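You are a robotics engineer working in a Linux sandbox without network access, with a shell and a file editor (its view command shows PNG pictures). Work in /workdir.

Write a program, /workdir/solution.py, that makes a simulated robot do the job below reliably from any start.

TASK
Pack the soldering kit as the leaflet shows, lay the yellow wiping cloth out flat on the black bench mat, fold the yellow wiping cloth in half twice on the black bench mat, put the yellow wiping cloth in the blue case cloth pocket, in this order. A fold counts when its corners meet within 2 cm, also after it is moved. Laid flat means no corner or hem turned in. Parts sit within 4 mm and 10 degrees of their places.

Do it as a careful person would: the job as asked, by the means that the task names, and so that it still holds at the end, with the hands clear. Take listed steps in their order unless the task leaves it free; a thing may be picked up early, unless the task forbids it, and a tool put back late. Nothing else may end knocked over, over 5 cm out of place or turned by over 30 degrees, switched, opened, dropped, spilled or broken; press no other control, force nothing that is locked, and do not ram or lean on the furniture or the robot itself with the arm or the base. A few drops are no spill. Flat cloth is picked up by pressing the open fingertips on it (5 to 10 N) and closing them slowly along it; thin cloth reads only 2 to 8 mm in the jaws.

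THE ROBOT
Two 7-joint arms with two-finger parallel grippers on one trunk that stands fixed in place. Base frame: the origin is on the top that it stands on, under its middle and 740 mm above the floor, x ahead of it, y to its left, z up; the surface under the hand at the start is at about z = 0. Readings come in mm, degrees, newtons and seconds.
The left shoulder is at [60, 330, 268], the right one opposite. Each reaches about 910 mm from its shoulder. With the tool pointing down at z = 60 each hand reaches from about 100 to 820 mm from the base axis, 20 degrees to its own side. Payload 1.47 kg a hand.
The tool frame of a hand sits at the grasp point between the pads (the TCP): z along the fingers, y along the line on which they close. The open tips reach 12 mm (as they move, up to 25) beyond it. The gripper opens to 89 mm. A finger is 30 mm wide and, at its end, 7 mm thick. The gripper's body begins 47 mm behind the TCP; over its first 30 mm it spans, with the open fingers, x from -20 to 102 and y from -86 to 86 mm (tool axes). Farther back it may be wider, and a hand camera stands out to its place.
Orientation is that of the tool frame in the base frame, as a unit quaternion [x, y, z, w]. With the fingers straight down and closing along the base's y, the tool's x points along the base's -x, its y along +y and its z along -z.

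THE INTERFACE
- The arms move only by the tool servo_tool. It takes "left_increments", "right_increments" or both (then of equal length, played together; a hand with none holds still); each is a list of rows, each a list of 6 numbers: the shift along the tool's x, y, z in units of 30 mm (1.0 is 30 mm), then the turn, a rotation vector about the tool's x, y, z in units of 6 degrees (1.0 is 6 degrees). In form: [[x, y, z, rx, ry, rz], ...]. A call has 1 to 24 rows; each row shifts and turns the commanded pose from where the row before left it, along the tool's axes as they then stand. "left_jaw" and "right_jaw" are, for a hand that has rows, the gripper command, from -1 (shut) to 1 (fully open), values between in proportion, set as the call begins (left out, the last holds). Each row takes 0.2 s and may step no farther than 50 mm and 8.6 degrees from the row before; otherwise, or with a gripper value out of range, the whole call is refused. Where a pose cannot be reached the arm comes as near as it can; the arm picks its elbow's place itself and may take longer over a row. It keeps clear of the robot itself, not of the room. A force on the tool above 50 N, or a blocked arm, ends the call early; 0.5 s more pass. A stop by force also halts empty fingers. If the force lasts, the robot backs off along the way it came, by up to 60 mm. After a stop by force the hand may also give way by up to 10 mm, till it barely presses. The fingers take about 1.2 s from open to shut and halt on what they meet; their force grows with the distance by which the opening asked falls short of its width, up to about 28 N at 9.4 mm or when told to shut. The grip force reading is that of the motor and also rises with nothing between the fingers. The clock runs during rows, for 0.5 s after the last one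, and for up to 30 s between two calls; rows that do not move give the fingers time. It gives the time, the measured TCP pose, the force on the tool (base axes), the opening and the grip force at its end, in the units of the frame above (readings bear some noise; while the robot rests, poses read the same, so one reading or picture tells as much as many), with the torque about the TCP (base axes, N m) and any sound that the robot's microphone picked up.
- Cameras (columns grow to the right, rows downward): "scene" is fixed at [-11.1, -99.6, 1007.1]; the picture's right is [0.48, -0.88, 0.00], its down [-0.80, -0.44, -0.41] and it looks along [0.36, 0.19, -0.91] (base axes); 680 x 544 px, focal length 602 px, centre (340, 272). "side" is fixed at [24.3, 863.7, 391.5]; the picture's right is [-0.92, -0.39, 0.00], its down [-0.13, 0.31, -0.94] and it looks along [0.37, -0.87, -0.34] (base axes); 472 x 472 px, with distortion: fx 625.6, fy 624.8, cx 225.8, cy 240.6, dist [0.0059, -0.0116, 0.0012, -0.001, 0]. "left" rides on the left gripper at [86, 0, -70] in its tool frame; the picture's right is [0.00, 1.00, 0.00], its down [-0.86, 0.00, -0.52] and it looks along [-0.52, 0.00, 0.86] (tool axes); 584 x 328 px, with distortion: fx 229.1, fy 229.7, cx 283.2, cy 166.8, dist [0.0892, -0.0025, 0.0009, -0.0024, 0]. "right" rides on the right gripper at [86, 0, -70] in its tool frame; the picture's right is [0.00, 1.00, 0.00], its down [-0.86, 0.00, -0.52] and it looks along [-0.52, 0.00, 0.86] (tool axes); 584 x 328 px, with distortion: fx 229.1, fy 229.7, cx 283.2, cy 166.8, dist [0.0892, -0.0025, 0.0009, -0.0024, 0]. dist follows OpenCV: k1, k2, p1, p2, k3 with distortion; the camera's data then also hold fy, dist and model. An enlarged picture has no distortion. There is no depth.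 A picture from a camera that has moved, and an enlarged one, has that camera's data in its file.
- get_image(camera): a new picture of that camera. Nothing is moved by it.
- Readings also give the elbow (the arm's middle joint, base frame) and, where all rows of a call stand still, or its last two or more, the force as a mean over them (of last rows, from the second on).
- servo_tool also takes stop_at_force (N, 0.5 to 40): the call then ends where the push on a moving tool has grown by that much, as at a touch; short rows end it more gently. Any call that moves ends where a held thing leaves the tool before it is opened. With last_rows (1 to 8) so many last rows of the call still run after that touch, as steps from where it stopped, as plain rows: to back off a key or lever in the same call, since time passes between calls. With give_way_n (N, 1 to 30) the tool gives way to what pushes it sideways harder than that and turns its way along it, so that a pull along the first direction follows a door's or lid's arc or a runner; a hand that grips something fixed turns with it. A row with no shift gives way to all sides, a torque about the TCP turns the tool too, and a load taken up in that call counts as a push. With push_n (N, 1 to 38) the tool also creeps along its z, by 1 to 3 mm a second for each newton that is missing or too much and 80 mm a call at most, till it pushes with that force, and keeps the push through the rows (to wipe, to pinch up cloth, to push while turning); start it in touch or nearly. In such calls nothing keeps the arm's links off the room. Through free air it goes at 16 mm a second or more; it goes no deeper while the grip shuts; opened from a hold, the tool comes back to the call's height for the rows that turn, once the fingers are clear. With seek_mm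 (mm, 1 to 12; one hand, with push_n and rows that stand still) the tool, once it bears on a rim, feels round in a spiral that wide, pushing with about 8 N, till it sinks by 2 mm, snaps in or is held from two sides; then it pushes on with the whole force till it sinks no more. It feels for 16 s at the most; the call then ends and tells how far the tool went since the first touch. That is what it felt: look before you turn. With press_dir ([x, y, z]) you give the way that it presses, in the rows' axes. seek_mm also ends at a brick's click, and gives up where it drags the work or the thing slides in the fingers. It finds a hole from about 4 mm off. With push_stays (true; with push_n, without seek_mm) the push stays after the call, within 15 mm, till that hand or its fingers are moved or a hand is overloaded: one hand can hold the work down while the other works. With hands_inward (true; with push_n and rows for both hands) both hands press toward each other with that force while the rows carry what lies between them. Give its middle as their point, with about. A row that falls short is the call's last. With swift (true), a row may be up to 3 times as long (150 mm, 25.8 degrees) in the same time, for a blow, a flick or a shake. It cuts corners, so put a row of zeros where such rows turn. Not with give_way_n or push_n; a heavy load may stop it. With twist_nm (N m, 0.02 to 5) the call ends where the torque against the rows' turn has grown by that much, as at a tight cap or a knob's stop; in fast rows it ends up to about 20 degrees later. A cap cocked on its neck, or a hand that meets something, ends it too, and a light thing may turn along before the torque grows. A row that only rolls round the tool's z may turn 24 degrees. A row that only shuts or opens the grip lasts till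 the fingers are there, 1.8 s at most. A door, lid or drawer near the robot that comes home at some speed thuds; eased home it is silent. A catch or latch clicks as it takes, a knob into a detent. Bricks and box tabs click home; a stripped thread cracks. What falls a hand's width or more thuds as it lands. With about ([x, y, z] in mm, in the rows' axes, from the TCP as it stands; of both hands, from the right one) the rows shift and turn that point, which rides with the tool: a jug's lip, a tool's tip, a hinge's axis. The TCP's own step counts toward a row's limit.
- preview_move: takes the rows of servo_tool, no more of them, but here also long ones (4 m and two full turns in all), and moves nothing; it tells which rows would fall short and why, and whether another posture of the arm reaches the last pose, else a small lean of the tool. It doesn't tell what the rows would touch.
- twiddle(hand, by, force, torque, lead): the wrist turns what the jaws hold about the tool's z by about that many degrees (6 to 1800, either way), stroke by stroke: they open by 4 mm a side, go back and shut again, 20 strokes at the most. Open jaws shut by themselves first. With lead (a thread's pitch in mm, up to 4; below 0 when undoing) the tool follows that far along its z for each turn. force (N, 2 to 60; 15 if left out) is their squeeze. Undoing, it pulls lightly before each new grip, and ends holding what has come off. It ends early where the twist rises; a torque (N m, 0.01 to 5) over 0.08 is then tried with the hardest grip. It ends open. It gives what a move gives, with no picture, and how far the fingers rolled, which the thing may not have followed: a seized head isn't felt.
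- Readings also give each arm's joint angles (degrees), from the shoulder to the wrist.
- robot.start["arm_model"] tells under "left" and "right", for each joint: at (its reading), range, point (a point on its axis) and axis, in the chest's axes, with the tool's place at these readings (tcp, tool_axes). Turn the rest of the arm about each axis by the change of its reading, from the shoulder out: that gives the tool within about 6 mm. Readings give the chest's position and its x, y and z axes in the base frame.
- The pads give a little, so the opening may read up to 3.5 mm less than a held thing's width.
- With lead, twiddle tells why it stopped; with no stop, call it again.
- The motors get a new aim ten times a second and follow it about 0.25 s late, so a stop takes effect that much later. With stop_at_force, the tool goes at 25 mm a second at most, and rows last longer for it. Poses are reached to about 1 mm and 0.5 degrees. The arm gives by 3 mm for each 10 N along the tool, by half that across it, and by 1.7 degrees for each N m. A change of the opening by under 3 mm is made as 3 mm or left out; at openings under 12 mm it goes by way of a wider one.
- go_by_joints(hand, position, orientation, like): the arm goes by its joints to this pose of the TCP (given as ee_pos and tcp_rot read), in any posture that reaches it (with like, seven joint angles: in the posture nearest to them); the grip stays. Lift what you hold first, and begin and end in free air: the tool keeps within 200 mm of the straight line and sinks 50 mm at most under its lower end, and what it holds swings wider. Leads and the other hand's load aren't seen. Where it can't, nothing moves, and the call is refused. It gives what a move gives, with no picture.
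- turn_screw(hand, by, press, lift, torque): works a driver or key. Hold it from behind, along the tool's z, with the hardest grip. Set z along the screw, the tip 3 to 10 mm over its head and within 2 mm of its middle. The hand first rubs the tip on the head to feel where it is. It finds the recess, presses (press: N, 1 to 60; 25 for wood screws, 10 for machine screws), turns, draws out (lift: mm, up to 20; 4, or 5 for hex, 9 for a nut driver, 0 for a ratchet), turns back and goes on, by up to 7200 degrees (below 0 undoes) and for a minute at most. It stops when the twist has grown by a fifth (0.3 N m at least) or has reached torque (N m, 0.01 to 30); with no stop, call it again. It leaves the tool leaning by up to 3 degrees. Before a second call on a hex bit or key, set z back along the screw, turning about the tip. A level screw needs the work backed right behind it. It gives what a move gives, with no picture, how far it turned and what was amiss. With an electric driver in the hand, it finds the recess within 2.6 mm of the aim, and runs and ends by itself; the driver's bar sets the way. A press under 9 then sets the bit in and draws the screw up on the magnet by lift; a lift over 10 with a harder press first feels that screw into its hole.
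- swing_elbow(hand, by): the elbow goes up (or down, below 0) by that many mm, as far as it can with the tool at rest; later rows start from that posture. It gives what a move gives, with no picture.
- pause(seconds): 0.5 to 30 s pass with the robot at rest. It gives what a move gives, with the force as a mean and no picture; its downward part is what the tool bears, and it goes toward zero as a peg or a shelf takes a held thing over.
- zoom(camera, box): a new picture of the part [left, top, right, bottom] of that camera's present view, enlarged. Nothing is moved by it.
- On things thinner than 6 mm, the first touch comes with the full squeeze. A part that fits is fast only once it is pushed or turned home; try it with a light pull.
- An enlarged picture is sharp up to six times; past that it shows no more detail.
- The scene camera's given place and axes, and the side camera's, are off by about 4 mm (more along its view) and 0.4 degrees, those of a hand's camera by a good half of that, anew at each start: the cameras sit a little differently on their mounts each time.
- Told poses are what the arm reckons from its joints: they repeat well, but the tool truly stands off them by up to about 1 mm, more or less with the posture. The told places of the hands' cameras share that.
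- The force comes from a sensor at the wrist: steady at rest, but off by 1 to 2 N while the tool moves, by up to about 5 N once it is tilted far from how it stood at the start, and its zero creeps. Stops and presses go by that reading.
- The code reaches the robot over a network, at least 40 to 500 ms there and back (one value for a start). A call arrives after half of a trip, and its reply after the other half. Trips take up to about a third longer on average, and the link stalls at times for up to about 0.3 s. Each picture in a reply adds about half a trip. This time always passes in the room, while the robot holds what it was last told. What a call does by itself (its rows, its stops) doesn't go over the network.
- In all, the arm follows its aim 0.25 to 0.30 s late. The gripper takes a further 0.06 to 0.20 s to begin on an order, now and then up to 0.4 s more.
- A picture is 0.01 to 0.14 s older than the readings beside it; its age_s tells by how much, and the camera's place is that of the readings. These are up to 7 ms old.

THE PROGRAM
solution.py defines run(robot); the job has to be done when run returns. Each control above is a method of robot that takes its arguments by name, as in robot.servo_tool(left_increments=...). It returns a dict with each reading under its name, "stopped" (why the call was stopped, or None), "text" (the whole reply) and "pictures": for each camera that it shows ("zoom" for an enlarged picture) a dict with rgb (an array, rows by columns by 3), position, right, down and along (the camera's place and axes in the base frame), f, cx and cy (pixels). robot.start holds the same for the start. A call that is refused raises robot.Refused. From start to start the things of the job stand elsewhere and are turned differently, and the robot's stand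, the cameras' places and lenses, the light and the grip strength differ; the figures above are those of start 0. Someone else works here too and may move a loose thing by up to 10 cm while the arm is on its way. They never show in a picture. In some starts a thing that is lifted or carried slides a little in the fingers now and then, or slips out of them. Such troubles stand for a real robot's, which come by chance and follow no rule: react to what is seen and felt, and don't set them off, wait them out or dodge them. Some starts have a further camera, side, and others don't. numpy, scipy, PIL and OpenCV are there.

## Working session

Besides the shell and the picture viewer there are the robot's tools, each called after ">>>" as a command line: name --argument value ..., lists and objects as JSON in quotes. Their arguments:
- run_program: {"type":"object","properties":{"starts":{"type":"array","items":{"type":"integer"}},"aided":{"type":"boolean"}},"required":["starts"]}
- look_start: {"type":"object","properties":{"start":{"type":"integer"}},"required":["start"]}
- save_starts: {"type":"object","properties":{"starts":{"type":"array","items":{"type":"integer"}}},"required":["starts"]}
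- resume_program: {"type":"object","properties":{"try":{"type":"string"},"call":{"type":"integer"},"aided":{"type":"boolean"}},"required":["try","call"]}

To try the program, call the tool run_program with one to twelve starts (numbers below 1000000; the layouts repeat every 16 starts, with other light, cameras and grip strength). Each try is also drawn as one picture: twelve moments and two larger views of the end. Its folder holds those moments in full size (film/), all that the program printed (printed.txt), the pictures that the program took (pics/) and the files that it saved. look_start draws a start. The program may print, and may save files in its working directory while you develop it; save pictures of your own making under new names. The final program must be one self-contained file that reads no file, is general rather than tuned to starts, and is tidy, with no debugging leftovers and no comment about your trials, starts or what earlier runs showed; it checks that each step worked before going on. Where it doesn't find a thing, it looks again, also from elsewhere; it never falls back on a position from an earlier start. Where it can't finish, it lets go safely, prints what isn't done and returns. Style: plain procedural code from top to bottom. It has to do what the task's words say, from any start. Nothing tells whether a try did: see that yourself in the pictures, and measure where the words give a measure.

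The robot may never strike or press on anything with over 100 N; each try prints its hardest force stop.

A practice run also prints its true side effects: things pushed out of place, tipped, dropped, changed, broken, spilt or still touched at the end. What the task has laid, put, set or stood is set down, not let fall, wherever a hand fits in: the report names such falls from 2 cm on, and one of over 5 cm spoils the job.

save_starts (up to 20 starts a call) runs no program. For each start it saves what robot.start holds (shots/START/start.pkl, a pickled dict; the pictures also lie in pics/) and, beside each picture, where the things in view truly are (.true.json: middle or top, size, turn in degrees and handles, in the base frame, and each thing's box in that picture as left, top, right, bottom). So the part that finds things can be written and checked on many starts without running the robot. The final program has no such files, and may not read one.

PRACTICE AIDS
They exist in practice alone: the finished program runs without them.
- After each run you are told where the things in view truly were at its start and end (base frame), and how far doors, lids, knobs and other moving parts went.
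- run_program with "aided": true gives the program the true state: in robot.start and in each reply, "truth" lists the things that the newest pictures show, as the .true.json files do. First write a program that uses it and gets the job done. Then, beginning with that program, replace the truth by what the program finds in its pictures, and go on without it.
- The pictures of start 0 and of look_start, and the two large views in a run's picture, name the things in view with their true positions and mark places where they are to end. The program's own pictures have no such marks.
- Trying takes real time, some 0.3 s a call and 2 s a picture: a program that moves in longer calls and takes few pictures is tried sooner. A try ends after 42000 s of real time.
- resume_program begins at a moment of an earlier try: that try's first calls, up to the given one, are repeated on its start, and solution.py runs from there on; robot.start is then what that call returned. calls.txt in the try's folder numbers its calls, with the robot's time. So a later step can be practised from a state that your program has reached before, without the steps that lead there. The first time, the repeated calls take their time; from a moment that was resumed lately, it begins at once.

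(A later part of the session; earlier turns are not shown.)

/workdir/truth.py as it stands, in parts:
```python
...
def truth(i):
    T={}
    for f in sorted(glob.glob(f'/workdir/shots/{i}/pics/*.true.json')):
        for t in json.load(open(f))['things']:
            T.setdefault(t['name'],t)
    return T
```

```bash
cd /workdir; cat src/d_motion.py; ls runs | grep 049; cut -c1-220 runs/049_start2475/log.txt | head -60
```

```text
# ---------------------------------------------------------------- moving the hands

HANDS = ('left', 'right')
SIDE = {'left': 1, 'right': -1}
DOWN = np.diag([-1.0, 1, -1])
FULL_OPENING = 89
FINGER_HALF = 15
WRIST = 267
REST_JOINTS = [33, -42, -52, 112, -32, 96, -163]
UP = np.array([0, 0, 1.0, 0, 0, 0])


class Unfinished(Exception):
    """A step can't be done; the text tells what is left."""


def other(hand):
    return 'right' if hand == 'left' else 'left'


def pose_of(stance):
    x, y, z, yaw, tilt, roll = stance
    return frame((x, y, z), turn('ZXY', (yaw, roll, tilt)) @ DOWN)


def stance_of(pose, hand):
    """The stance for a tool pose, with the yaw within the range of that hand's wrist."""
    (_, xy, _), (_, yy, _), (zx, zy, zz) = pose[:3, :3] @ DOWN
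    yaw, tilt, roll = np.degrees(np.arctan2([-xy, -zx, zy], [yy, zz, math.hypot(zx, zz)]))
    yaw = SIDE[hand] * ((SIDE[hand] * yaw + 70) % 360 - 70)
    return np.r_[pose[:3, 3], yaw, tilt, roll]


def tool(job, hand):
    reading = job['reading']
    return frame(reading[hand + '_ee_pos'], Rotation.from_quat(reading[hand + '_tcp_rot']).as_matrix())


def stance(job, hand):
    return stance_of(tool(job, hand), hand)


def opening(job, hand):
    return job['reading'][hand + '_opening']


def tip_reach(width):
    """How far the fingertips reach beyond the TCP at an opening."""
    return math.sqrt(55 ** 2 - (width / 2 - 9) ** 2) - 30


def rows_through(stances):
    poses = [pose_of(each) for each in stances]
    steps = [np.linalg.inv(a) @ b for a, b in zip(poses, poses[1:])]
    return [[*map(float, step[:3, 3] / 30), *map(float, Rotation.from_matrix(step[:3, :3]).as_rotvec(degrees=True) / 6)]
            for step in steps]


def follow(job, paths, **options):
    """Plays each hand's stances, one a row. Returns why it was stopped, or None."""
    rows = {hand: rows_through([stance(job, hand), *path]) for hand, path in paths.items()}
    for first in range(0, max(map(len, rows.values())), 24):
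        calls = {hand + '_increments': each[first:first + 24] for hand, each in rows.items()}
        job['reading'] = job['robot'].servo_tool(**calls, **options)
        if job['reading']['stopped']:
            return job['reading']['stopped']
    return None


def move(job, goals, speed=150, **options):
    """Takes each hand straight to its stance, easing in and out."""
    starts = {hand: stance(job, hand) for hand in goals}
    spans = [np.abs(goals[hand] - starts[hand]) for hand in goals]
    count = math.ceil(max(max(np.linalg.norm(span[:3]) / (speed * .2), span[3:].sum() / 6.5) for span in spans) + .01)
    if 'stop_at_force' in options or count < 3:
        shares = np.arange(1, count + 1) / count
    else:
        pace = np.r_[.3, .7, np.ones(count - 2), .7, .3]
        shares = np.cumsum(pace) / pace.sum()
    return follow(job, {hand: starts[hand] + np.outer(shares, goals[hand] - starts[hand]) for hand in goals}, **options)


def jaws(hands, width):
    """The options of a call that send these hands' fingers to an opening."""
    return {hand + '_jaw': float(np.clip(2 * width / FULL_OPENING - 1, -1, 1)) for hand in hands}


def hold_still(job, hands, rows, **options):
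    job['reading'] = job['robot'].servo_tool(**{hand + '_increments': [[0.0] * 6] * rows for hand in hands}, **options)


def set_jaws(job, hands, width):
    hold_still(job, hands, 1, **jaws(hands, width))


def lift_off(job, hands):
    move(job, {hand: stance(job, hand) + 140 * UP for hand in hands}, 180)


def hindrance(job, hand, stances):
    """None if the arm can follow these stances from where it is, else 'end' or 'way'."""
    path = [stance(job, hand)]
    for goal in stances:
        count = math.ceil(np.abs(goal - path[-1])[3:].sum() / 70 + .01)
        path += list(np.linspace(path[-1], goal, count + 1)[1:])
    try:
        text = job['robot'].preview_move(**{hand + '_increments': rows_through(path)[:24]})['text']
    except job['robot'].Refused:
        return 'way'
    if 'fall short' not in text:
        return None
    log('   cannot', hand, [list(map(int, each)) for each in stances[-2:]], text[:200])
    return 'end' if 'no clear posture' in text else 'way'


def first_in_reach(job, hand, ways, before=(), after=()):
    """The first of these ways that the arm can follow, or None."""
    for way in ways:
        reason = hindrance(job, hand, [*before, *way, *after])
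        if reason != 'way':
            return None if reason else way
    return None


# ---------------------------------------------------------------- keeping clear

def hand_boxes(width):
    """The gripper, its camera and the wrist as (low, high) corners in the tool frame."""
    half, tip = width / 2, tip_reach(width)
    fingers = [[(-FINGER_HALF, half, tip - 25), (FINGER_HALF, half + 9, tip)],
               [(-FINGER_HALF, half, tip - 48), (FINGER_HALF, half + 15, tip - 25)],
               [(-FINGER_HALF, half, -85), (FINGER_HALF, half + 41, tip - 48)]]
    mirrored = [[(low[0], -high[1], low[2]), (high[0], -low[1], high[2])] for low, high in fingers]
    body = [[(-20, -55, -80), (20, 55, -47)], [(-38, -58, -150), (38, 58, -80)], [(-55, -55, -300), (55, 55, -150)],
            [(68, -18, -100), (102, 18, -50)], [(30, -10, -135), (80, 10, -80)]]
    return np.array(fingers + mirrored + body, float)


def box_corners(boxes):
    return np.array([lattice(*box.T) for box in boxes])


def surface(name):
    """Points all over a part, in its own frame."""
    x, y, z = PARTS[name]['size']
    heights = np.linspace(0, z, int(z // 10) + 2)
    if is_round(name):
        return np.vstack([lathe(*[(h, x / 2) for h in heights])[::2], lathe((z, x / 5))[::8]])
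    return lattice(np.linspace(-x / 2, x / 2, 5), np.linspace(-y / 2, y / 2, 10), heights)


def case_surface():
    points = lattice(np.linspace(-CASE_HALF[0], CASE_HALF[0], 37), np.linspace(-CASE_HALF[1], CASE_HALF[1], 23), [0])
    points[:, 2] = case_height(points)
    return points


def case_height(points):
    """The height of the case's foam, walls or pocket floor at places in its own frame."""
    x, y = points[..., 0], points[..., 1]
    pocket = (x > HIGH_FOAM_X[1] + 4) & (x < CASE_HALF[0] - CASE_WALL) & (np.abs(y) < CASE_HALF[1] - CASE_WALL)
    return np.select([pocket, x > HIGH_FOAM_X[0] - 4], [CASE_FLOOR, CASE_RIM], LOW_FOAM + CASE_RIM - HIGH_FOAM)


def leaflet_surface():
    """The space of the leaflet, which leans back from the mat's far edge, in the mat's frame."""
    points = lattice([0], np.arange(-230, 221, 15), np.arange(0, 271, 15))
    points[:, 0] = MAT_HALF[0] + 5 + .48 * points[:, 2]
    return points


def obstacles(job, but=None):
    clouds = [job['cloth']]
    if job['case'] is not None:
        clouds += [apply(job['case'], case_surface()), apply(job['mat'], leaflet_surface())]
    return np.vstack(clouds + [apply(pose, surface(name)) for name, pose in job['parts'].items() if name != but])


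def gap(pose, boxes, points):
    """The least distance of boxes that ride with the tool from the points and the bench."""
    local = (points - pose[:3, 3]) @ pose[:3, :3]
    local = local[(np.abs(local - [0, 0, -100]) < [150, 130, 240]).all(1)]
    outside = np.maximum(np.maximum(boxes[:, :1] - local, local - boxes[:, 1:]), 0)
    middles, halves = boxes.mean(1), np.ptp(boxes, axis=1) / 2
    lowest = (apply(pose, middles)[:, 2] - halves @ np.abs(pose[2, :3])).min() - MAT_TOP
    return min(np.linalg.norm(outside, axis=2).min(initial=50), lowest)


def route(start, goal, boxes, points, via=None):
    """The lowest clear way up, across and down from one stance to another."""
    for height in np.arange(max(start[2], goal[2]), 400, 12):
        corners = [np.r_[each[:2], height, each[3:]] for each in (start, goal)]
        if via is not None:
            corners.insert(1, np.r_[via, height, (start[3:] + goal[3:]) / 2])
        legs = [np.linspace(a, b, int(np.abs(b - a).sum() / 25) + 2) for a, b in zip(corners, corners[1:])]
        if all(gap(pose_of(each), boxes, points) > 12 for each in np.vstack(legs)):
            break
    return corners + [goal]


def stretch(hand, place):
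    """The way from a hand's shoulder to a place, seen from above."""
    return np.asarray(place)[:2] - [60, 330 * SIDE[hand]]


def wrist_way(hand, each):
    return stretch(hand, apply(pose_of(each), [0, 0, -WRIST]))


def round_shoulder(hand, start, goal):
    """A via that keeps the wrist off its own shoulder, or None if the straight way does."""
    shares = np.linspace(0, 1, 11)[:, None]
    ways = np.array([wrist_way(hand, each) for each in start + shares * (goal - start)])
    radii = np.linalg.norm(ways, axis=1)
    if radii.min() > min(215, radii[0] - 8, radii[-1] - 8):
        return None
    return (start[:2] + goal[:2]) / 2 + unit(ways[5]) * max(250 - radii[5], 20)


def routes(hand, start, goal, boxes, points, vias=()):
    """Routes in order of preference: low and short ones first, then ones that bend away from the arm's foot."""
    def cost(way):
        return way[0][2] + .2 * np.linalg.norm(np.diff(np.array(way)[:, :2], axis=0), axis=1).sum()
    ways = [route(start, goal, boxes, points, via) for via in (round_shoulder(hand, start, goal), *vias)]
    ways = [way for way in ways if way is ways[0] or all(round_shoulder(hand, *leg) is None for leg in zip(way, way[1:]))]
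    yield from sorted(ways, key=cost)[:2]
    middle = (start[:2] + goal[:2]) / 2
    for shift in ((70, -30), (130, -90)):
        yield route(start, goal, boxes, points, middle + np.array(shift) * [1, SIDE[hand]])


def arrived(job, goals):
    return all(np.abs(stance(job, hand) - goal).max() < 5 for hand, goal in goals.items())


def settle(job, goals):
    """Makes up for what the arms gave way by, if nothing pushes on them now. Returns whether the hands are there."""
    free = all(np.linalg.norm(job['reading'][hand + '_force']) < 5 for hand in goals)
    if free and not arrived(job, goals) and all(np.abs(stance(job, hand) - goal).max() < 16 for hand, goal in goals.items()):
        move(job, goals)
    return arrived(job, goals)


def go_along(job, hand, stances, speed=200):
    """Returns whether the hand got to each of the stances in turn."""
    for goal in stances:
        if np.abs(goal - stance(job, hand)).max() > 2:
            if move(job, {hand: goal}, speed) or not settle(job, {hand: goal}):
                log('  OFF', job['reading']['stopped'], stance(job, hand), goal)
                return False
    return True


def travel(job, hand, goal):
    """Takes an empty hand to a stance by a clear route. Returns whether it got there."""
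    goal = np.array(goal, float)
    ways = routes(hand, stance(job, hand), goal, hand_boxes(opening(job, hand)), obstacles(job))
    return go_along(job, hand, next(ways))


def parking(hand):
    return np.array([330, 590 * SIDE[hand], 370, 30 * SIDE[hand], 0, 0], float)


def park(job, hands=HANDS):
    """Raises the hands and takes them out to the sides, clear of the work and of the cameras."""
    for hand in hands:
        here = stance(job, hand)
        if here[2] < 250:
            travel(job, hand, np.r_[np.clip(here[0], 300, 400), here[1], 260, here[3], 0, 0])
    goals = {hand: parking(hand) for hand in hands if np.abs(stance(job, hand) - parking(hand)).max() > 10}
    if goals:
        move(job, goals, 220)
    for hand in hands:
        if np.abs(np.subtract(job['reading'][hand + '_joint angles'], REST_JOINTS)).max() > 40:
            rest = pose_of(parking(hand))
            log('  rewinding', hand, job['reading'][hand + '_joint angles'])
            try:
                job['reading'] = job['robot'].go_by_joints(
                    hand=hand, position=rest[:3, 3].tolist(), like=REST_JOINTS,
                    orientation=Rotation.from_matrix(rest[:3, :3]).as_quat().tolist())
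            except job['robot'].Refused as refusal:
                log('  refused', refusal)
                continue
049_start2304
049_start2321
049_start2338
049_start2355
049_start2372
049_start2389
049_start2406
049_start2423
049_start2441
049_start2458
049_start2475
049_start2495
[   0   0.0 #0] V {'short': -4, 'dx': 1, 'dy': 0, 'mid': 3, 'reach1': 35, 'reach2': 30, 'jam': 6, 'reach4': 44, 'along4': 80, 'insets': (60, 18), 'H': 62, 'W4': 30, 'high': 8}
[  21   6.6 #3]   rewinding right [-70.1, -21.3, 20.6, 113.2, 7.4, 86.7, 158.7]
[ 138  40.6 #17] calibrate scene 0.99 [0.7 2.1 6.6]
[ 162  48.1 #20] calibrate right 0.96 [ 3.4 -1.9 -3.9]
[ 162  48.1 #20] case [344.5 130.8   0. ] 0.08 [array([0.7, 2.1, 6.6]), array([ 0.3, -0.7, -1.3]), array([ 3.4, -1.9, -3.9])]
[ 186  57.2 #24]   case 0.93 [ 0.3 -0.1 -1.7]
[ 194  57.2 #25] missing []
[ 211  57.2 #27] gel bottle left 1.0 [ 177.  -148.7   66.5   60.    -0.     0. ] [314.3 143.6  68.5  60.1  -0.    0. ] [126, 126, 114]
[ 272  82.8 #35]   before grip False 0.88 [ 0.1 -0.2  0. ]
[ 279  84.8 #37]   gripped 0.62 [0.8 0.4 0. ] 32.5
[ 306  91.3 #41]   in hand 0.8013795 [0. 0. 1.] 0.8013795 [0. 0. 1.]
[ 308  91.3 #42]   case 0.99 [-0.2  0.  -0.1]
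[ 327  97.6 #45]   lowered (0, 0) False [-0.2  0.4  0.2 -0.1  0.2 -0.1]
[ 341 100.9 #48]   seated 0.61 [-0.5 -0.7 23.1] 0.60483575
[ 363 107.5 #52] gas can right 1.0 [ 415.9 -233.9   80.9  -90.    -0.     0. ] [314.2 204.6  82.9 -89.9  -0.    0. ] [177, 177, 129]
[ 406 122.1 #59]   before grip False 0.81 [-0.3  0.2  0. ]
[ 414 124.3 #61]   gripped 0.55 [-0.4  0.1  0. ] 40.0
[ 423 126.9 #62]   OFF stopped in row 6 (right hand): the held thing left the tool; the commanded pose is now the measured one [ 416.9 -233.9  177.6  -90.2   -0.1   -0.2] [ 416.7 -234.1  176.9  -90.2   -0.1   -0.2]
[ 423 126.9 #62] LOST gas can 28.9 [ 416.9 -233.9  177.6  -90.2   -0.1   -0.2]
[ 445 133.1 #66]   case 0.92 [ 0.3 -0.1 -1.8]
[ 457 133.1 #69] gas can left 1.8 [ 443.3 -185.3   35.7   12.8  -23.     0. ] [ 277.7 -275.4   58.1   90.    67.     0. ] [120, 120, 72]
[ 510 156.3 #77]   case 0.93 [ 0.2 -0.1 -1.5]
[ 514 156.3 #78]   not picked None 53.6
[ 522 156.3 #80] flux tin right 1.0 [ 384.2 -161.    39.3  -30.    -0.     0. ] [ 277.6 -289.1   39.3  -30.    -0.     0. ] [101, 101, 53]
[ 573 175.6 #87]   before grip False 0.99 [-0.6  0.1  0. ]
[ 581 177.8 #89]   gripped 0.71 [-0.6 -0.1  0. ] 51.5
[ 629 189.2 #97] tape spool right 0.0 [ 343.2 -254.8   37.8 -105.    -0.     0. ] [ 352.6 -259.    37.8 -105.    -0.     0. ] [52, 52, 52]
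[ 677 204.2 #104]   before grip False 0.81 [-0.   0.4  0. ]
[ 687 206.5 #106]   gripped 0.7 [-0.3 -0.1  0. ] 40.0
[ 722 214.6 #113] blue brush right 2.3 [ 292.3 -175.5   29.     7.3   -0.     0. ] [ 277.5 -169.1   29.    -0.     0.     0. ] [43, 43, 43]
[ 769 229.3 #120]   before grip False 0.71 [0.5 0.3 0. ]
[ 776 231.8 #122]   gripped 0.49 [ 0.   0.7 -0.9] 21.6
[ 811 239.9 #129] solder reel right 0.0 [ 429.3  -89.2   43.1 -105.    -0.     0. ] [ 382.3  -79.    43.1 -105.    -0.     0. ] [57, 57, 57]
[ 857 256.7 #136]   before grip False 0.66 [0.  0.4 0. ]
[ 867 258.9 #138]   gripped 0.65 [-0.1  0.1  0. ] 45.5
[ 899 267.4 #145] red brush right 1.8 [ 290.1 -118.7   29.     0.9   -0.     0. ] [ 292.4 -124.1   29.    -0.     0.     0. ] [43, 43, 43]
[ 945 282.7 #152]   before grip False 0.67 [0.6 0.1 0. ]
[ 954 285.0 #154]   gripped 0.48 [0.  0.2 0.1] 22.1
[1012 300.4 #164] gas can left 5.8 [ 443.3 -185.3   35.7   12.8  -23.     0. ] [ 382.5 -170.3   58.1   90.    67.     0. ] [108, 108, 72]
[1074 320.7 #172]   case 0.92 [ 0.3 -0.1 -1.7]
[1080 320.7 #173]   not picked None 53.6
[1094 320.7 #175] solder reel left 1.0 [382.  -78.9  43.1  15.   -0.    0. ] [382.3 -79.   43.1  15.   -0.    0. ] [57, 57, 57]
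[1170 348.1 #182]   before grip False 0.84 [-0.6 -0.3  0. ]
[1180 350.3 #184]   gripped 0.73 [-0.8  0.7  0. ] 46.0
[1202 357.2 #190] red brush left 3.9 [ 294.6 -123.6   29.    -0.    -0.     0. ] [ 292.4 -109.1   29.     0.     0.     0. ] [43, 43, 43]
[1236 370.1 #197]   before grip False 0.73 [0.1 0.1 0. ]
[1245 372.4 #199]   gripped 0.52 [0.  1.1 0.2] 22.1
[1273 380.6 #206] blue brush left 1.8 [ 280.5 -168.7   29.    -0.4   -0.     0. ] [ 277.5 -169.2   29.     0.     0.     0. ] [43, 43, 43]
[1314 393.2 #213]   before grip False 0.81 [ 0.1 -0.   0. ]
[1322 395.5 #215]   gripped 0.57 [ 0.   1.  -0.3] 22.1
[1374 413.2 #225] tape spool right 1.0 [ 352.9 -260.8   37.8 -105.    -0.     0. ] [ 382.6 -259.    37.8 -105.    -0.     0. ] [52, 52, 52]
[1417 429.3 #232]   before grip False 0.8 [0.1 0.6 0. ]
[1425 431.5 #234]   gripped 0.68 [-0.5 -0.   0. ] 40.0
[1452 439.8 #239] NO WAY gas can 0
[1468 446.1 #243] gas can left 1.7 [ 443.1 -147.7   35.4   32.8    0.9   -0. ] [ 382.5 -169.    36.9  120.    -0.     0. ] [99, 99, 51]
[1499 456.2 #247]   not picked None 53.6
[1539 474.3 #252] tape spool right 1.0 [ 382.6 -259.    37.8 -105.    -0.     0. ] [ 367.6 -259.    37.8 -105.    -0.     0. ] [52, 52, 52]
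[1574 489.9 #259]   before grip False 0.81 [0.3 0.4 0. ]
[1581 492.1 #261]   gripped 0.66 [ 0.2 -0.2  0. ] 40.0
[1607 500.2 #266] NOT DONE the gas can is not packed
```

```bash
cd /workdir; ls runs/049_start2475/ runs/049_start2475/pics | head -80; grep -n "gas can" runs/049_start2475/truth.txt | awk -F"gas can" '{print substr($1,1,10), substr($2,1,70)}' | head -40; cat src/e_look.py
```

```text
runs/049_start2475/:
calls.txt
film
film.png
log.txt
pics
printed.txt
solution.py
spy.txt
truth.txt

runs/049_start2475/pics:
000_left.json
000_left.png
000_right.json
000_right.png
000_scene.json
000_scene.png
000_side.json
000_side.png
007_scene.json
007_scene.png
012_zoom.json
012_zoom.png
015_zoom.json
015_zoom.png
017_zoom.json
017_zoom.png
022_zoom.json
022_zoom.png
026_zoom.json
026_zoom.png
031_zoom.json
031_zoom.png
032_zoom.json
032_zoom.png
042_left.json
042_left.png
046_zoom.json
046_zoom.png
048_zoom.json
048_zoom.png
053_zoom.json
053_zoom.png
054_left.json
054_left.png
062_left.json
062_left.png
072_right.json
072_right.png
076_zoom.json
076_zoom.png
078_zoom.json
078_zoom.png
084_zoom.json
084_zoom.png
085_zoom.json
085_zoom.png
093_left.json
093_left.png
098_zoom.json
098_zoom.png
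099_zoom.json
099_zoom.png
106_right.json
106_right.png
110_zoom.json
110_zoom.png
112_zoom.json
112_zoom.png
126_right.json
126_right.png
129_zoom.json
129_zoom.png
131_zoom.json
131_zoom.png
144_right.json
144_right.png
147_zoom.json
147_zoom.png
1:1 [('ora ', [417.0, -236.0, 55.0], -126.0, 0, None), ('heat gel bottle', [177.0
2:2 [('ora ', [417.0, -236.0, 55.0], -126.0, 0, None), ('heat gel bottle', [177.0
3:3 [('ora ', [417.0, -236.0, 55.0], -126.0, 0, None), ('heat gel bottle', [177.0
4:4 [('ora ', [417.0, -236.0, 55.0], -126.0, 0, None), ('heat gel bottle', [177.0
5:5 [('ora ', [417.0, -236.0, 55.0], -126.0, 0, None), ('heat gel bottle', [177.0
6:6 [('ora ', [417.0, -236.0, 55.0], -126.0, 0, None), ('heat gel bottle', [177.0
7:7 [('ora ', [417.0, -236.0, 55.0], -126.0, 0, None), ('heat gel bottle', [177.0
8:8 [('ora ', [417.0, -236.0, 55.0], -126.0, 0, None), ('heat gel bottle', [177.0
9:9 [('ora ', [417.0, -236.0, 55.0], -126.0, 0, None), ('heat gel bottle', [177.0
10:10 [('o ', [417.0, -236.0, 55.0], -126.0, 0, None), ('heat gel bottle', [177.0
11:11 [('o ', [417.0, -236.0, 55.0], -126.0, 0, None), ('heat gel bottle', [177.0
12:12 [('o ', [417.0, -236.0, 55.0], -126.0, 0, None), ('heat gel bottle', [177.0
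13:13 [('o ', [417.0, -236.0, 55.0], -126.0, 0, None), ('heat gel bottle', [177.0
14:14 [('o ', [417.0, -236.0, 55.0], -126.0, 0, None), ('heat gel bottle', [177.0
15:15 [('o ', [417.0, -236.0, 55.0], -126.0, 0, None), ('heat gel bottle', [177.0
16:16 [('o ', [417.0, -236.0, 55.0], -126.0, 0, None), ('heat gel bottle', [177.0
17:17 [('o ', [417.0, -236.0, 55.0], -126.0, 0, None), ('heat gel bottle', [177.0
18:18 [('o ', [417.0, -236.0, 55.0], -126.0, 0, None), ('heat gel bottle', [177.0
19:19 [('o ', [417.0, -236.0, 55.0], -126.0, 0, None), ('heat gel bottle', [177.0
20:20 [('o ', [417.0, -236.0, 55.0], -126.0, 0, None), ('heat gel bottle', [177.0
21:21 [('o ', [417.0, -236.0, 55.0], -126.0, 0, None), ('heat gel bottle', [177.0
22:22 [('o ', [417.0, -236.0, 55.0], -126.0, 0, None), ('heat gel bottle', [177.0
23:23 [('o ', [417.0, -236.0, 55.0], -126.0, 0, None), ('heat gel bottle', [177.0
24:24 [('o ', [417.0, -236.0, 55.0], -126.0, 0, None), ('heat gel bottle', [177.0
25:25 [('o ', [417.0, -236.0, 55.0], -126.0, 0, None), ('heat gel bottle', [177.0
26:26 [('o ', [417.0, -236.0, 55.0], -126.0, 0, None), ('heat gel bottle', [177.0
27:27 [('o ', [417.0, -236.0, 55.0], -126.0, 0, None), ('heat gel bottle', [177.0
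28:28 [('o ', [417.0, -236.0, 55.0], -126.0, 0, None), ('heat gel bottle', [177.0
29:29 [('o ', [417.0, -236.0, 55.0], -126.0, 0, None), ('heat gel bottle', [177.0
30:30 [('o ', [417.0, -236.0, 55.0], -126.0, 0, None), ('heat gel bottle', [177.0
31:31 [('o ', [417.0, -236.0, 55.0], -126.0, 0, None), ('heat gel bottle', [177.0
32:32 [('o ', [417.0, -236.0, 55.0], -126.0, 0, None), ('heat gel bottle', [177.0
33:33 [('o ', [417.0, -236.0, 55.0], -126.0, 0, None), ('heat gel bottle', [177.0
34:34 [('o ', [417.0, -236.0, 55.0], -126.0, 0, None), ('heat gel bottle', [177.0
35:35 [('o ', [417.0, -236.0, 55.0], -126.0, 0, None), ('heat gel bottle', [177.0
36:36 [('o ', [417.0, -236.0, 55.0], -126.0, 0, None), ('heat gel bottle', [176.0
37:37 [('o ', [417.0, -236.0, 55.0], -126.0, 0, None), ('heat gel bottle', [176.0
38:38 [('o ', [417.0, -236.0, 55.0], -126.0, 0, None), ('heat gel bottle', [176.0
39:39 [('o ', [417.0, -236.0, 55.0], -126.0, 0, None), ('heat gel bottle', [315.0
40:40 [('o ', [417.0, -236.0, 55.0], -126.0, 0, None), ('heat gel bottle', [315.0

# ---------------------------------------------------------------- looking

def take(job, camera, around=None):
    """A new view from a camera, enlarged around some points if they are given."""
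    if around is None:
        picture = job['robot'].get_image(camera=camera)['pictures'][camera]
    else:
        whole = job['cameras'][camera]
        mounted = tool(job, camera) @ whole['pose'] if camera in HANDS else whole['pose']
        pixels, size = project(whole, around, mounted), np.array(whole['rgb'].shape[1::-1])
        half = np.minimum(max(*(np.ptp(pixels, axis=0) / size), 1 / 6), 1) * size / 2
        middle = np.clip((pixels.min(0) + pixels.max(0)) / 2, half, size - half)
        box = [int(value) for value in np.r_[middle - half, middle + half]]
        picture = job['robot'].zoom(camera=camera, box=box)['pictures']['zoom']
    return prepare(picture, job['gains'][camera], job['mounts'][camera])


def hiding(job, hand=None):
    """The solids that may hide some of the case: the parts and a looking hand's fingers."""
    solids = [apply(pose, hull_of(name)) for name, pose in job['parts'].items()]
    if hand in HANDS:
        solids += list(apply(tool(job, hand), box_corners(hand_boxes(opening(job, hand))[:6])))
    return solids


def view_stance(hand, place, yaw, height):
    """A stance from which the hand's camera looks down on a place."""
    back = turn('z', yaw) @ [.4 * (height + 70) - 86, 0, 0]
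    return np.r_[place[:2] - back[:2], height, yaw, 0, 0]


def survey_case(job):
    """Finds the case and the mat, and with the case sets the cameras' errors right."""
    park(job)
    case = mat = None, 0
    for hand, y in ((None, 0), ('left', 300), ('left', 0), ('right', -300)):
        if hand:
            move(job, {hand: np.array([270, y, 380, 0, 0, 0.0])})
        view = take(job, hand or 'scene')
        park(job)
        case = surer(case, find_case(view))
        mat = surer(mat, find_mat(view, case[0])) if case[1] else mat
        if min(case[1], mat[1]) > .35:
            break
    if min(case[1], mat[1]) < .25:
        raise Unfinished('the case or the mat was not found')
    job['case'], job['mat'] = case[0], mat[0]

    foam = job['case'] @ frame((-80, 0, 0))
    views = []
    for yaw in (180, 90, 0):
        travel(job, 'left', view_stance('left', np.maximum(foam[:3, 3], [285, -np.inf, 0]), yaw, 175))
        views.append(take(job, 'left', block_around(foam, (105, 115), HIGH_FOAM)))
    guess = find_case(views[-1])[0]
    job['case'], mount, support = snap(views, case_edges(), guess, (20, 20, 0, 0, 0, 5), 10, (2, 2, 2, .2, .2, .2))
    if support < .6:
        raise Unfinished('the case could not be measured')
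    job['mounts']['left'] = mount
    park(job)
    calibrate(job, 'scene', (4, 4, 6, .4, .4, .4))
    travel(job, 'right', (*apply(job['case'], (-50, -150, 170)), -90, 45, 0))
    calibrate(job, 'right', (2, 2, 2, .2, .2, .2))


def calibrate(job, camera, freedom):
    view = take(job, camera, block_around(job['case'] @ frame((-70, 0, 0)), (115, 115), HIGH_FOAM))
    for reach in (20, 30, 12, 45):
        _, mount, support = snap([view], case_edges(hiding(job, camera)), job['case'], (0,) * 6, reach, freedom)
        log('calibrate', camera, support, mount[:3, 3])
        if support > .6:
            job['mounts'][camera] = job['mounts'][camera] @ mount
            return


def survey_mat(job):
    """Measures the cleared mat from close by, and with it sets the scene camera's error right once more."""
    park(job, ['right'])
    views, edges = [], mat_edges(job['case'])
    for y, yaw in ((-70, 0), (130, 90), (30, 180)):
        travel(job, 'left', view_stance('left', apply(job['mat'], (0, y, 0)), yaw, 250))
        views.append(take(job, 'left', block_around(job['mat'], np.add(MAT_HALF, 20), MAT_TOP)))
    mat, _, support = snap(views, edges, job['mat'], (10, 10, 0, 0, 0, 2), 12, (1, 1, 1, .2, .2, .2))
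    park(job)
    view = take(job, 'scene', block_around(job['mat'], np.add(MAT_HALF, 40), MAT_TOP))
    _, mount, agreement = snap([view], edges, mat, (0,) * 6, 12, (4, 4, 6, .4, .4, .4))
    log('mat', job['mat'][:2, 3], mat[:2, 3], heading(mat), support, agreement)
    if min(support, agreement) > .4:
        job['mat'], job['mounts']['scene'] = mat, job['mounts']['scene'] @ mount


def loose(job):
    return [name for name in PARTS if name not in job['packed']]


def resting_places(job, name):
    """Where a loose part may be: on or near the mat, after a fall also on the case, but not in another part."""
    places = lattice(*[np.arange(c, c + s, 3.0) for c, s in zip(BENCH_CORNER, BENCH_SIZE)], [MAT_TOP])
    x, y, _ = apply(np.linalg.inv(job['mat']), places).T
    possible = (x > -MAT_HALF[0] - 120) & (x < MAT_HALF[0] + 30) & (np.abs(y) < MAT_HALF[1] + 120)
    local = apply(np.linalg.inv(job['case']), places)
    on_case = (np.abs(local[:, :2]) < CASE_HALF).all(1)
    places[on_case, 2] = case_height(local[on_case]) - 2
    places = places[np.where(on_case, name in job['dropped'], possible)]
    for each, pose in job['parts'].items():
        if each != name:
            for point in apply(pose, lattice([0], [0], np.linspace(10, PARTS[each]['size'][2] - 10, 8))):
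                places = places[np.linalg.norm(places[:, :2] - point[:2], axis=1) > 15]
    return places


def track(job, view, name, least=.45):
    """Updates a part's pose from a view. Returns whether the view shows the part."""
    known = job['parts'].get(name)
    shown = known is not None and in_view(view, project(view, known[:3, 3]))
    found = refit(view, name, known, 5) if shown else (None, 0)
    if found[1] < (.9 if name in job['dropped'] else .6):
        places = resting_places(job, name)
        found = surer(found, find_part(view, name, places))
        if name in job['dropped'] or is_round(name) and found[1] < .3:
            found = surer(found, find_part(view, name, places, tipped=True))
    if .2 < found[1] < .6:
        pose, sure = refit(view, name, found[0], 5, uneven=True)
        found = surer(found, (pose, sure - .1))
    if found[1] > least:
        job['parts'][name] = head_first(view, name, found[0])
    return found[1] > least


def track_case(job, view, camera):
    """The case's pose as a view shows it, or None. A case that has shifted is noted, with what it holds."""
    edges = case_edges(hiding(job, camera))
    case, _, support = snap([view], edges, job['case'], (4, 4, 1.5, .2, .2, 1), 5)
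    if support < .45 and camera == 'scene':
        case, support = find_case(view, hiding(job))
    log('  case', support, case[:3, 3] - job['case'][:3, 3])
    if support < .45:
        return None
    if np.linalg.norm((case - job['case'])[:2, 3]) > 3.5:
        job['case'] = frame((*case[:2, 3], 0), turn('z', heading(case)))
        job['parts'].update({name: seat(name, job['case']) for name in job['packed']})
    return case


def lookouts(job):
    """Views of the mat and of the case from the hands' cameras, taken one by one as they are asked for."""
    for hand, base, place, yaw in (('left', 'mat', (-70, 30), 90), ('right', 'mat', (-70, -60), -90),
                                   ('left', 'mat', (0, 0), 0), ('left', 'case', (0, 0), 90)):
        park(job, [other(hand)])
        travel(job, hand, view_stance(hand, apply(job[base], (*place, 0)), yaw, 230))
        yield take(job, hand)


def survey_parts(job, names):
    """Finds the named parts, from the scene camera or else from the hands' cameras. Returns the missing ones."""
    park(job)
    track_case(job, take(job, 'scene', block_around(job['case'], np.add(CASE_HALF, 100), 60)), 'scene')
    view = take(job, 'scene', block_around(job['mat'] @ frame((-20, 0, 0)), np.add(MAT_HALF, 30), 60))
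    job['mat'] = surer((job['mat'], .3), find_mat(view, job['case']))[0]
    cloth = bench_map(view, mask(view, 'yellow'), BENCH_CORNER, tuple(BENCH_SIZE // 8), 8, 10) > .5
    cells = np.argwhere(cv2.morphologyEx(cloth.astype(np.uint8), cv2.MORPH_OPEN, np.ones((9, 9))))
    job['cloth'] = np.c_[cells * 8 + BENCH_CORNER, np.full(len(cells), 12)]
    missing = [name for name in names if not track(job, view, name)]
    for view in lookouts(job) if missing else ():
        missing = [name for name in missing if not track(job, view, name)]
        if not missing:
            break
    return missing
```

```bash
cd /workdir; python3 - <<'E'
import ast
prev=None
for line in open('runs/049_start2475/truth.txt'):
    n,rest=line.split(' ',1)
    L=ast.literal_eval(rest)
    d={t[0]:t[1:4] for t in L}
    k=[x for x in d if 'can' in x]
    if k and d[k[0]]!=prev:
        prev=d[k[0]]; print(n,prev)
E
sed -n 66,82p runs/049_start2475/spy.txt | cut -c1-260; cat mont.py; sed -n 70,80p runs/049_start2475/calls.txt | cut -c1-200
```

```text
1 ([417.0, -236.0, 55.0], -126.0, 0)
62 ([472.0, -211.0, 39.0], -131.0, 69)
63 ([462.0, -180.0, 32.0], 107.0, 78)
88 ([462.0, -179.0, 32.0], 107.0, 78)
90 ([443.0, -149.0, 22.0], 123.0, 90)
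#66 zoom real 2.2 sim 133.1 {'camera': 'scene', 'box': [0, 108, 543, 544]} 
#67 zoom real 2.7 sim 133.1 {'camera': 'scene', 'box': [186, 94, 595, 421]} 
#68 preview_move real 6.0 sim 133.1 {'left_increments': 4} every row is in reach
#69 preview_move real 1.9 sim 133.1 {'left_increments': 10} every row is in reach
#70 servo_tool real 3.6 sim 138.0 {'left_increments': 1, 'left_jaw': 0.2134831460674158} time: 138.0 | left_ee_pos: [328.9, 589.5, 369.4] | left_tcp_rot: [-0.261, 0.965, -0.002, 0.001] | left_force: [0.2, 0.2, 0.1] | left_mean force: [0.21, 0.14, 0.09] | left_
#71 servo_tool real 13.1 sim 143.3 {'left_increments': 22} time: 143.3 | left_ee_pos: [443.0, -185.8, 369.3] | left_tcp_rot: [-0.108, 0.974, 0.023, 0.197] | left_force: [-0.4, 0.5, -0.7] | left_ft_torque: [-0.06, -0.11, -0.02] | left_opening: 53.6 | left_grasp
#72 servo_tool real 5.9 sim 146.0 {'left_increments': 9} time: 146.0 | left_ee_pos: [442.9, -185.3, 95.0] | left_tcp_rot: [-0.108, 0.974, 0.023, 0.198] | left_force: [-0.2, 0.5, -0.8] | left_ft_torque: [-0.05, -0.07, -0.01] | left_opening: 53.6 | left_grasp_fo
#73 get_image real 2.2 sim 146.0 {'camera': 'left'} 
#74 servo_tool real 8.8 sim 149.3 {'left_increments': 7} time: 149.3 | left_ee_pos: [443.0, -185.2, 260.8] | left_tcp_rot: [-0.111, 0.974, 0.022, 0.197] | left_force: [-0.5, 0.2, -1.0] | left_ft_torque: [-0.02, -0.13, 0.0] | left_opening: 53.6 | left_grasp_for
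#75 servo_tool real 6.0 sim 151.5 {'left_increments': 6} time: 151.5 | left_ee_pos: [400.3, -184.8, 259.4] | left_tcp_rot: [-0.11, 0.994, 0.0, 0.003] | left_force: [0.1, 0.1, 0.1] | left_ft_torque: [-0.01, 0.01, 0.0] | left_opening: 53.6 | left_grasp_force: 0.
#76 servo_tool real 10.8 sim 156.3 {'left_increments': 20} time: 156.3 | left_ee_pos: [329.9, 590.2, 369.1] | left_tcp_rot: [-0.258, 0.966, 0.0, -0.004] | left_force: [-0.2, 0.0, 0.1] | left_ft_torque: [0.0, -0.02, 0.01] | left_opening: 53.6 | left_grasp_force
#77 zoom real 2.2 sim 156.3 {'camera': 'scene', 'box': [0, 108, 543, 544]} 
#78 zoom real 1.9 sim 156.3 {'camera': 'scene', 'box': [186, 94, 595, 421]} 
#79 preview_move real 6.3 sim 156.3 {'right_increments': 4} every row is in reach
#80 preview_move real 0.8 sim 156.3 {'right_increments': 8} every row is in reach
#81 servo_tool real 3.8 sim 161.8 {'right_increments': 1, 'right_jaw': 0.4831460674157304} time: 161.8 | left_ee_pos: [330.2, 589.6, 369.0] | left_tcp_rot: [-0.258, 0.966, 0.001, -0.004] | left_force: [0.0, 0.1, 0.1] | left_mean force: [-0.01, 0.07, 0.13] | le
#82 servo_tool real 10.1 sim 165.4 {'right_increments': 13} time: 165.4 | left_ee_pos: [329.2, 590.1, 369.0] | left_tcp_rot: [-0.258, 0.966, 0.001, -0.004] | left_force: [0.2, 0.0, 0.1] | left_ft_torque: [0.0, 0.01, 0.01] | left_opening: 53.6 | left_grasp_forc
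import sys, glob, cv2, numpy as np
def mont(files, out, cols, w):
    ims=[]
    for f in files:
        im=cv2.imread(f); h=int(im.shape[0]*w/im.shape[1]); im=cv2.resize(im,(w,h),interpolation=cv2.INTER_AREA)
        cv2.putText(im,f.split('/')[-3][-7:]+' '+f.split('/')[-1][:-4] if f.count('/')>1 else f,(3,12),0,.42,(255,255,255),1); ims.append(im)
    H=max(i.shape[0] for i in ims); ims=[np.pad(i,((0,H-i.shape[0]),(0,0),(0,0))) for i in ims]
    while len(ims)%cols: ims.append(0*ims[0])
    cv2.imwrite(out,np.vstack([np.hstack(ims[i:i+cols]) for i in range(0,len(ims),cols)]))
if __name__=='__main__':
    mont(sys.argv[4:],sys.argv[1],int(sys.argv[2]),int(sys.argv[3]))
70 138.0 s servo_tool
71 143.3 s servo_tool
72 146.0 s servo_tool
73 146.4 s get_image
74 149.3 s servo_tool
75 151.5 s servo_tool
76 156.3 s servo_tool
77 156.7 s zoom
78 157.2 s zoom
79 159.8 s preview_move
80 160.1 s preview_move
```

```bash
cd /workdir; cat f3.py; for r in 040 041 042; do echo == $r; python3 f3.py $r; done
```

```text
import sys,re,glob,numpy as np,itertools
T=lambda l:np.array([list(map(int,c.split(','))) for c in re.findall(r'\[(-?\d+, -?\d+, -?\d+)\]',l.split(' T ')[1])])
D=lambda c:int(round(max(np.linalg.norm(a-b) for a,b in itertools.combinations(c,2))))
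def rel(c): return ' '.join('%s(%3d %3d %2d)'%(n,*(c[k]-c[1])) for n,k in (('C',2),('D',3),('A',0)))+' =%2d'%D(c)
for d in sorted(sum([glob.glob('runs/%s_start*'%r) for r in sys.argv[1:]],[]),key=lambda d:(d[:8],int(d.split('start')[1]))):
    L=[l for l in open(d+'/log.txt').read().split('\n') if l]
    F=[k for k,l in enumerate(L) if 'FOLDED' in l]
    name=d[5:].replace('_start','_').ljust(8)
    if len(F)<2: print(name,[l for l in L if 'rewinding' not in l][-1][:100]); continue
    P=lambda a,b:','.join(re.search(r'\(([\d.]+),',l).group(1) for l in L[a:b] if 'pinched' in l)
    S=lambda a,b:'!'*sum('STOP' in l for l in L[a:b])
    last=[l for l in L[F[1]:] if '] cloth' in l]
    try: print(name,(P(F[0],F[1])+S(F[0],F[1])).ljust(8),rel(T(L[F[1]-1])),'|',(P(F[1],len(L))+S(F[1],len(L))).ljust(5),' | '.join(rel(T(l)) for l in last),'' if any('] DONE' in l for l in L) else 'X')
    except Exception as e: print(name,'?',L[-1][:80])
== 040
040_8    4.8      C(  3  -8  1) D(  3  -5 15) A(  4  37 34) =56 | 4.0   C(  2  -4  1) D( 11  14 10) A( 17  13 12) =25 | C(  2  -4  1) D( 12  14 10) A( 18  13 12) =26 
040_22   [1094 425.5 #290] NOT DONE the cloth could not be spread
040_41   [3812 980.4 #535] NOT DONE the cloth does not lie flat
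040_49   4.4      C(-13 -15  0) D(-26  11  6) A( -7  17 33) =46 | 3.6   C( -8 -10  1) D(-26  17  5) A(  1  30 33) =52 | C( -8 -10  0) D(-25  18  5) A(  4  18  4) =33 
040_68   8.3,9.5,5.3! C(  9  10  0) D( -9 -20  8) A( -8 -23 12) =39 | 3.6   C( 17  14  0) D(  6  -4  6) A(  8  -8 12) =27 | C( 18  13  0) D(  5  -5  7) A(  8  -9 12) =27 
040_90   3.2      C(  3  -5  1) D(  0  -4 13) A( -5  -4 13) =14 | 4.3!  C(  2  -3  1) D(  9  21  9) A( 11  24 10) =30 | C(  2  -3  1) D(  9  20  7) A( 14  24  8) =30 
040_99   3.6      C(  2  -9  1) D( -4  -8 20) A(-11  -5 13) =22 | 8.7   C(  0 -12  1) D( -1  -4 13) A( -4   3 12) =19 | C( -1 -12  1) D( -1  -4 12) A( -3   0 12) =16 
040_125  [ 993 396.3 #199] NOT DONE the red brush could not be set down again
040_139  [3559 854.5 #568] NOT DONE the cloth does not lie flat
040_149  9.2,4.0  C( 16   2  0) D( 16 -16  9) A(  9  34 39) =59 | 3.2   C( 16  10  0) D( 23  -3  3) A( 19 -11  3) =23 | C( 16   9  0) D( 23  -3  4) A( 19 -12  4) =24 
040_175  3.3      C(  1  -6  1) D( -6  -7 20) A( -1  47 29) =60 | 3.6   C(  4  -2  0) D(  4   9 12) A( 12  23 11) =28 | C(  4  -1  0) D(  4   9 11) A( 12  23 10) =28 
040_183  3.2      C(-12 -18  0) D( -6   2 13) A(-14 -11 17) =25 | 11.6  C( -9 -16  0) D( -3  15 11) A(  2  13 16) =35 | C( -9 -11  3) D( -2  15 10) A(  2  12 13) =28 
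== 041
041_1    5.5      C( 30  -2  0) D( 36   2 16) A( 38  16 21) =46 | 3.2   C( 29   0  0) D( 26  11 13) A( 32  23 17) =43 
041_22   9.9,3.6  C(  3 -14  0) D( -2 -20  2) A( 11   9 10) =33 | 9.9   C(  6  -8  1) D(  4 -10  4) A( 15   5 10) =20 
041_35   3.5      C( 31  -1  0) D( 29  -5  3) A( 36  15 19) =43 | 3.5   C( 34  10 -1) D( 32  15  5) A( 40  38  5) =55 
041_52   8.0,3.2  C(-10 -12  0) D(-19 -12 15) A(  7 -16 12) =27 | 11.2  C( -9  -5  1) D(-24   0 15) A(  5   6 19) =30 
041_69   3.1      C(  4  -8  0) D( -3  -5 14) A( -6  -2 23) =26 | 3.6   C(  6  -1  0) D(  3  12 10) A(  7  15 16) =23 
041_87   4.1      C( 13  -6  0) D( 18   2  4) A( 15   9 21) =27 | 4.9   C(  9  -7  0) D( 18  13  0) A( 20  23 17) =36 
041_105  4.8      C(  4 -10  0) D(-26   1  3) A(  5   5 24) =38 | 3.6   C(  3  -1  2) D(-27  14  3) A(  6  16  7) =34 
041_122  4.9      C(  3 -12  0) D(-26  -1  4) A(  1   0 12) =31 | 4.9   C(  5  -7  0) D(-15   8  4) A( 10  13 12) =27 
041_139  5.1      C(  2 -11  0) D(-13  -1  9) A( -2  11 28) =36 | 3.7   C(  4  -6  0) D( -7  13 14) A( 12  29 15) =39 
041_156  8.1,8.7,3.6 C(  6  -7  1) D(  4 -19 11) A( 13  -3 10) =22 | 8.1   C(  5  -1  0) D(  8  -5  9) A( 19   3 13) =23 
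041_174  4.9      C(  4 -10  0) D(-54  17  3) A(  8   3  5) =64 | 4.9   C(  2  -8  1) D(-52  20  2) A( 12  14  7) =64 
041_191  9.1,4.1  C(  3 -11  2) D( -6 -35  0) A(  5 -13 24) =36 | 2.9   C(  3  -2  2) D( -6 -27  0) A(  6 -12 18) =28 
== 042
042_2    [1759 640.5 #374] NOT DONE the solder reel is not packed
042_19   4.0      C(  4  -4  0) D(-13 -11 11) A(-12   4 19) =26 | 2.0   C(  3  -3  1) D(-18  -8 10) A(  0  20 15) =34 
042_37   [1589 592.4 #363] NOT DONE the solder reel is not packed
042_56   2.9      C(  2  -5  0) D(-19  -7  3) A(-22  -1 13) =28 | 4.0   C(  3  -3  1) D(-16  11  6) A(-14  11 12) =25 
042_70   1.9,2.8  C(  4   3  0) D( -2  12 14) A( -8  12 17) =23 | 9.9   C(  7  -1  0) D(  1  18  7) A( 15  36 11) =41 
042_91   3.2      C(  2  -5  0) D(-27 -18 14) A(-17  38 22) =57 | 4.1   C(  3  -1  1) D(-14   4  6) A( -6  11 11) =18 
042_103  4.9      C(  2  -8  0) D(-15  -4  7) A(-14   2 20) =27 | 5.2   C(  1  -6  1) D( -7  10  7) A( -2  14 15) =25 
042_121  3.1      C(  3  -2  1) D(-17 -13  5) A(-21   2 28) =36 | 3.1   C(  3  -3  1) D(-17  -5  6) A(-17   6 27) =34 
042_140  2.1,3.1  C(  3  -7  0) D(-28  99 11) A(  1   4 18) =111 | 3.8   C(  4  -3  0) D(-26 105 10) A( 12  15  7) =113 
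042_159  8.5,10.1,9.5,10.1 C(  2  -7  0) D( -8 330  9) A(-13 336  0) =343 |        X
042_173  2.3,3.6  C(  3  -5  0) D(-13  -9  6) A(-21   4 21) =33 | 3.6   C(  5   5  0) D(-11   5  7) A( -9  11 19) =24 
042_176  3.3      C( 32  -1  0) D( 23   1 10) A( 16  22 18) =33 | 10.3  C( 30   1  0) D( 23  17  8) A( 21  41 16) =49 
```

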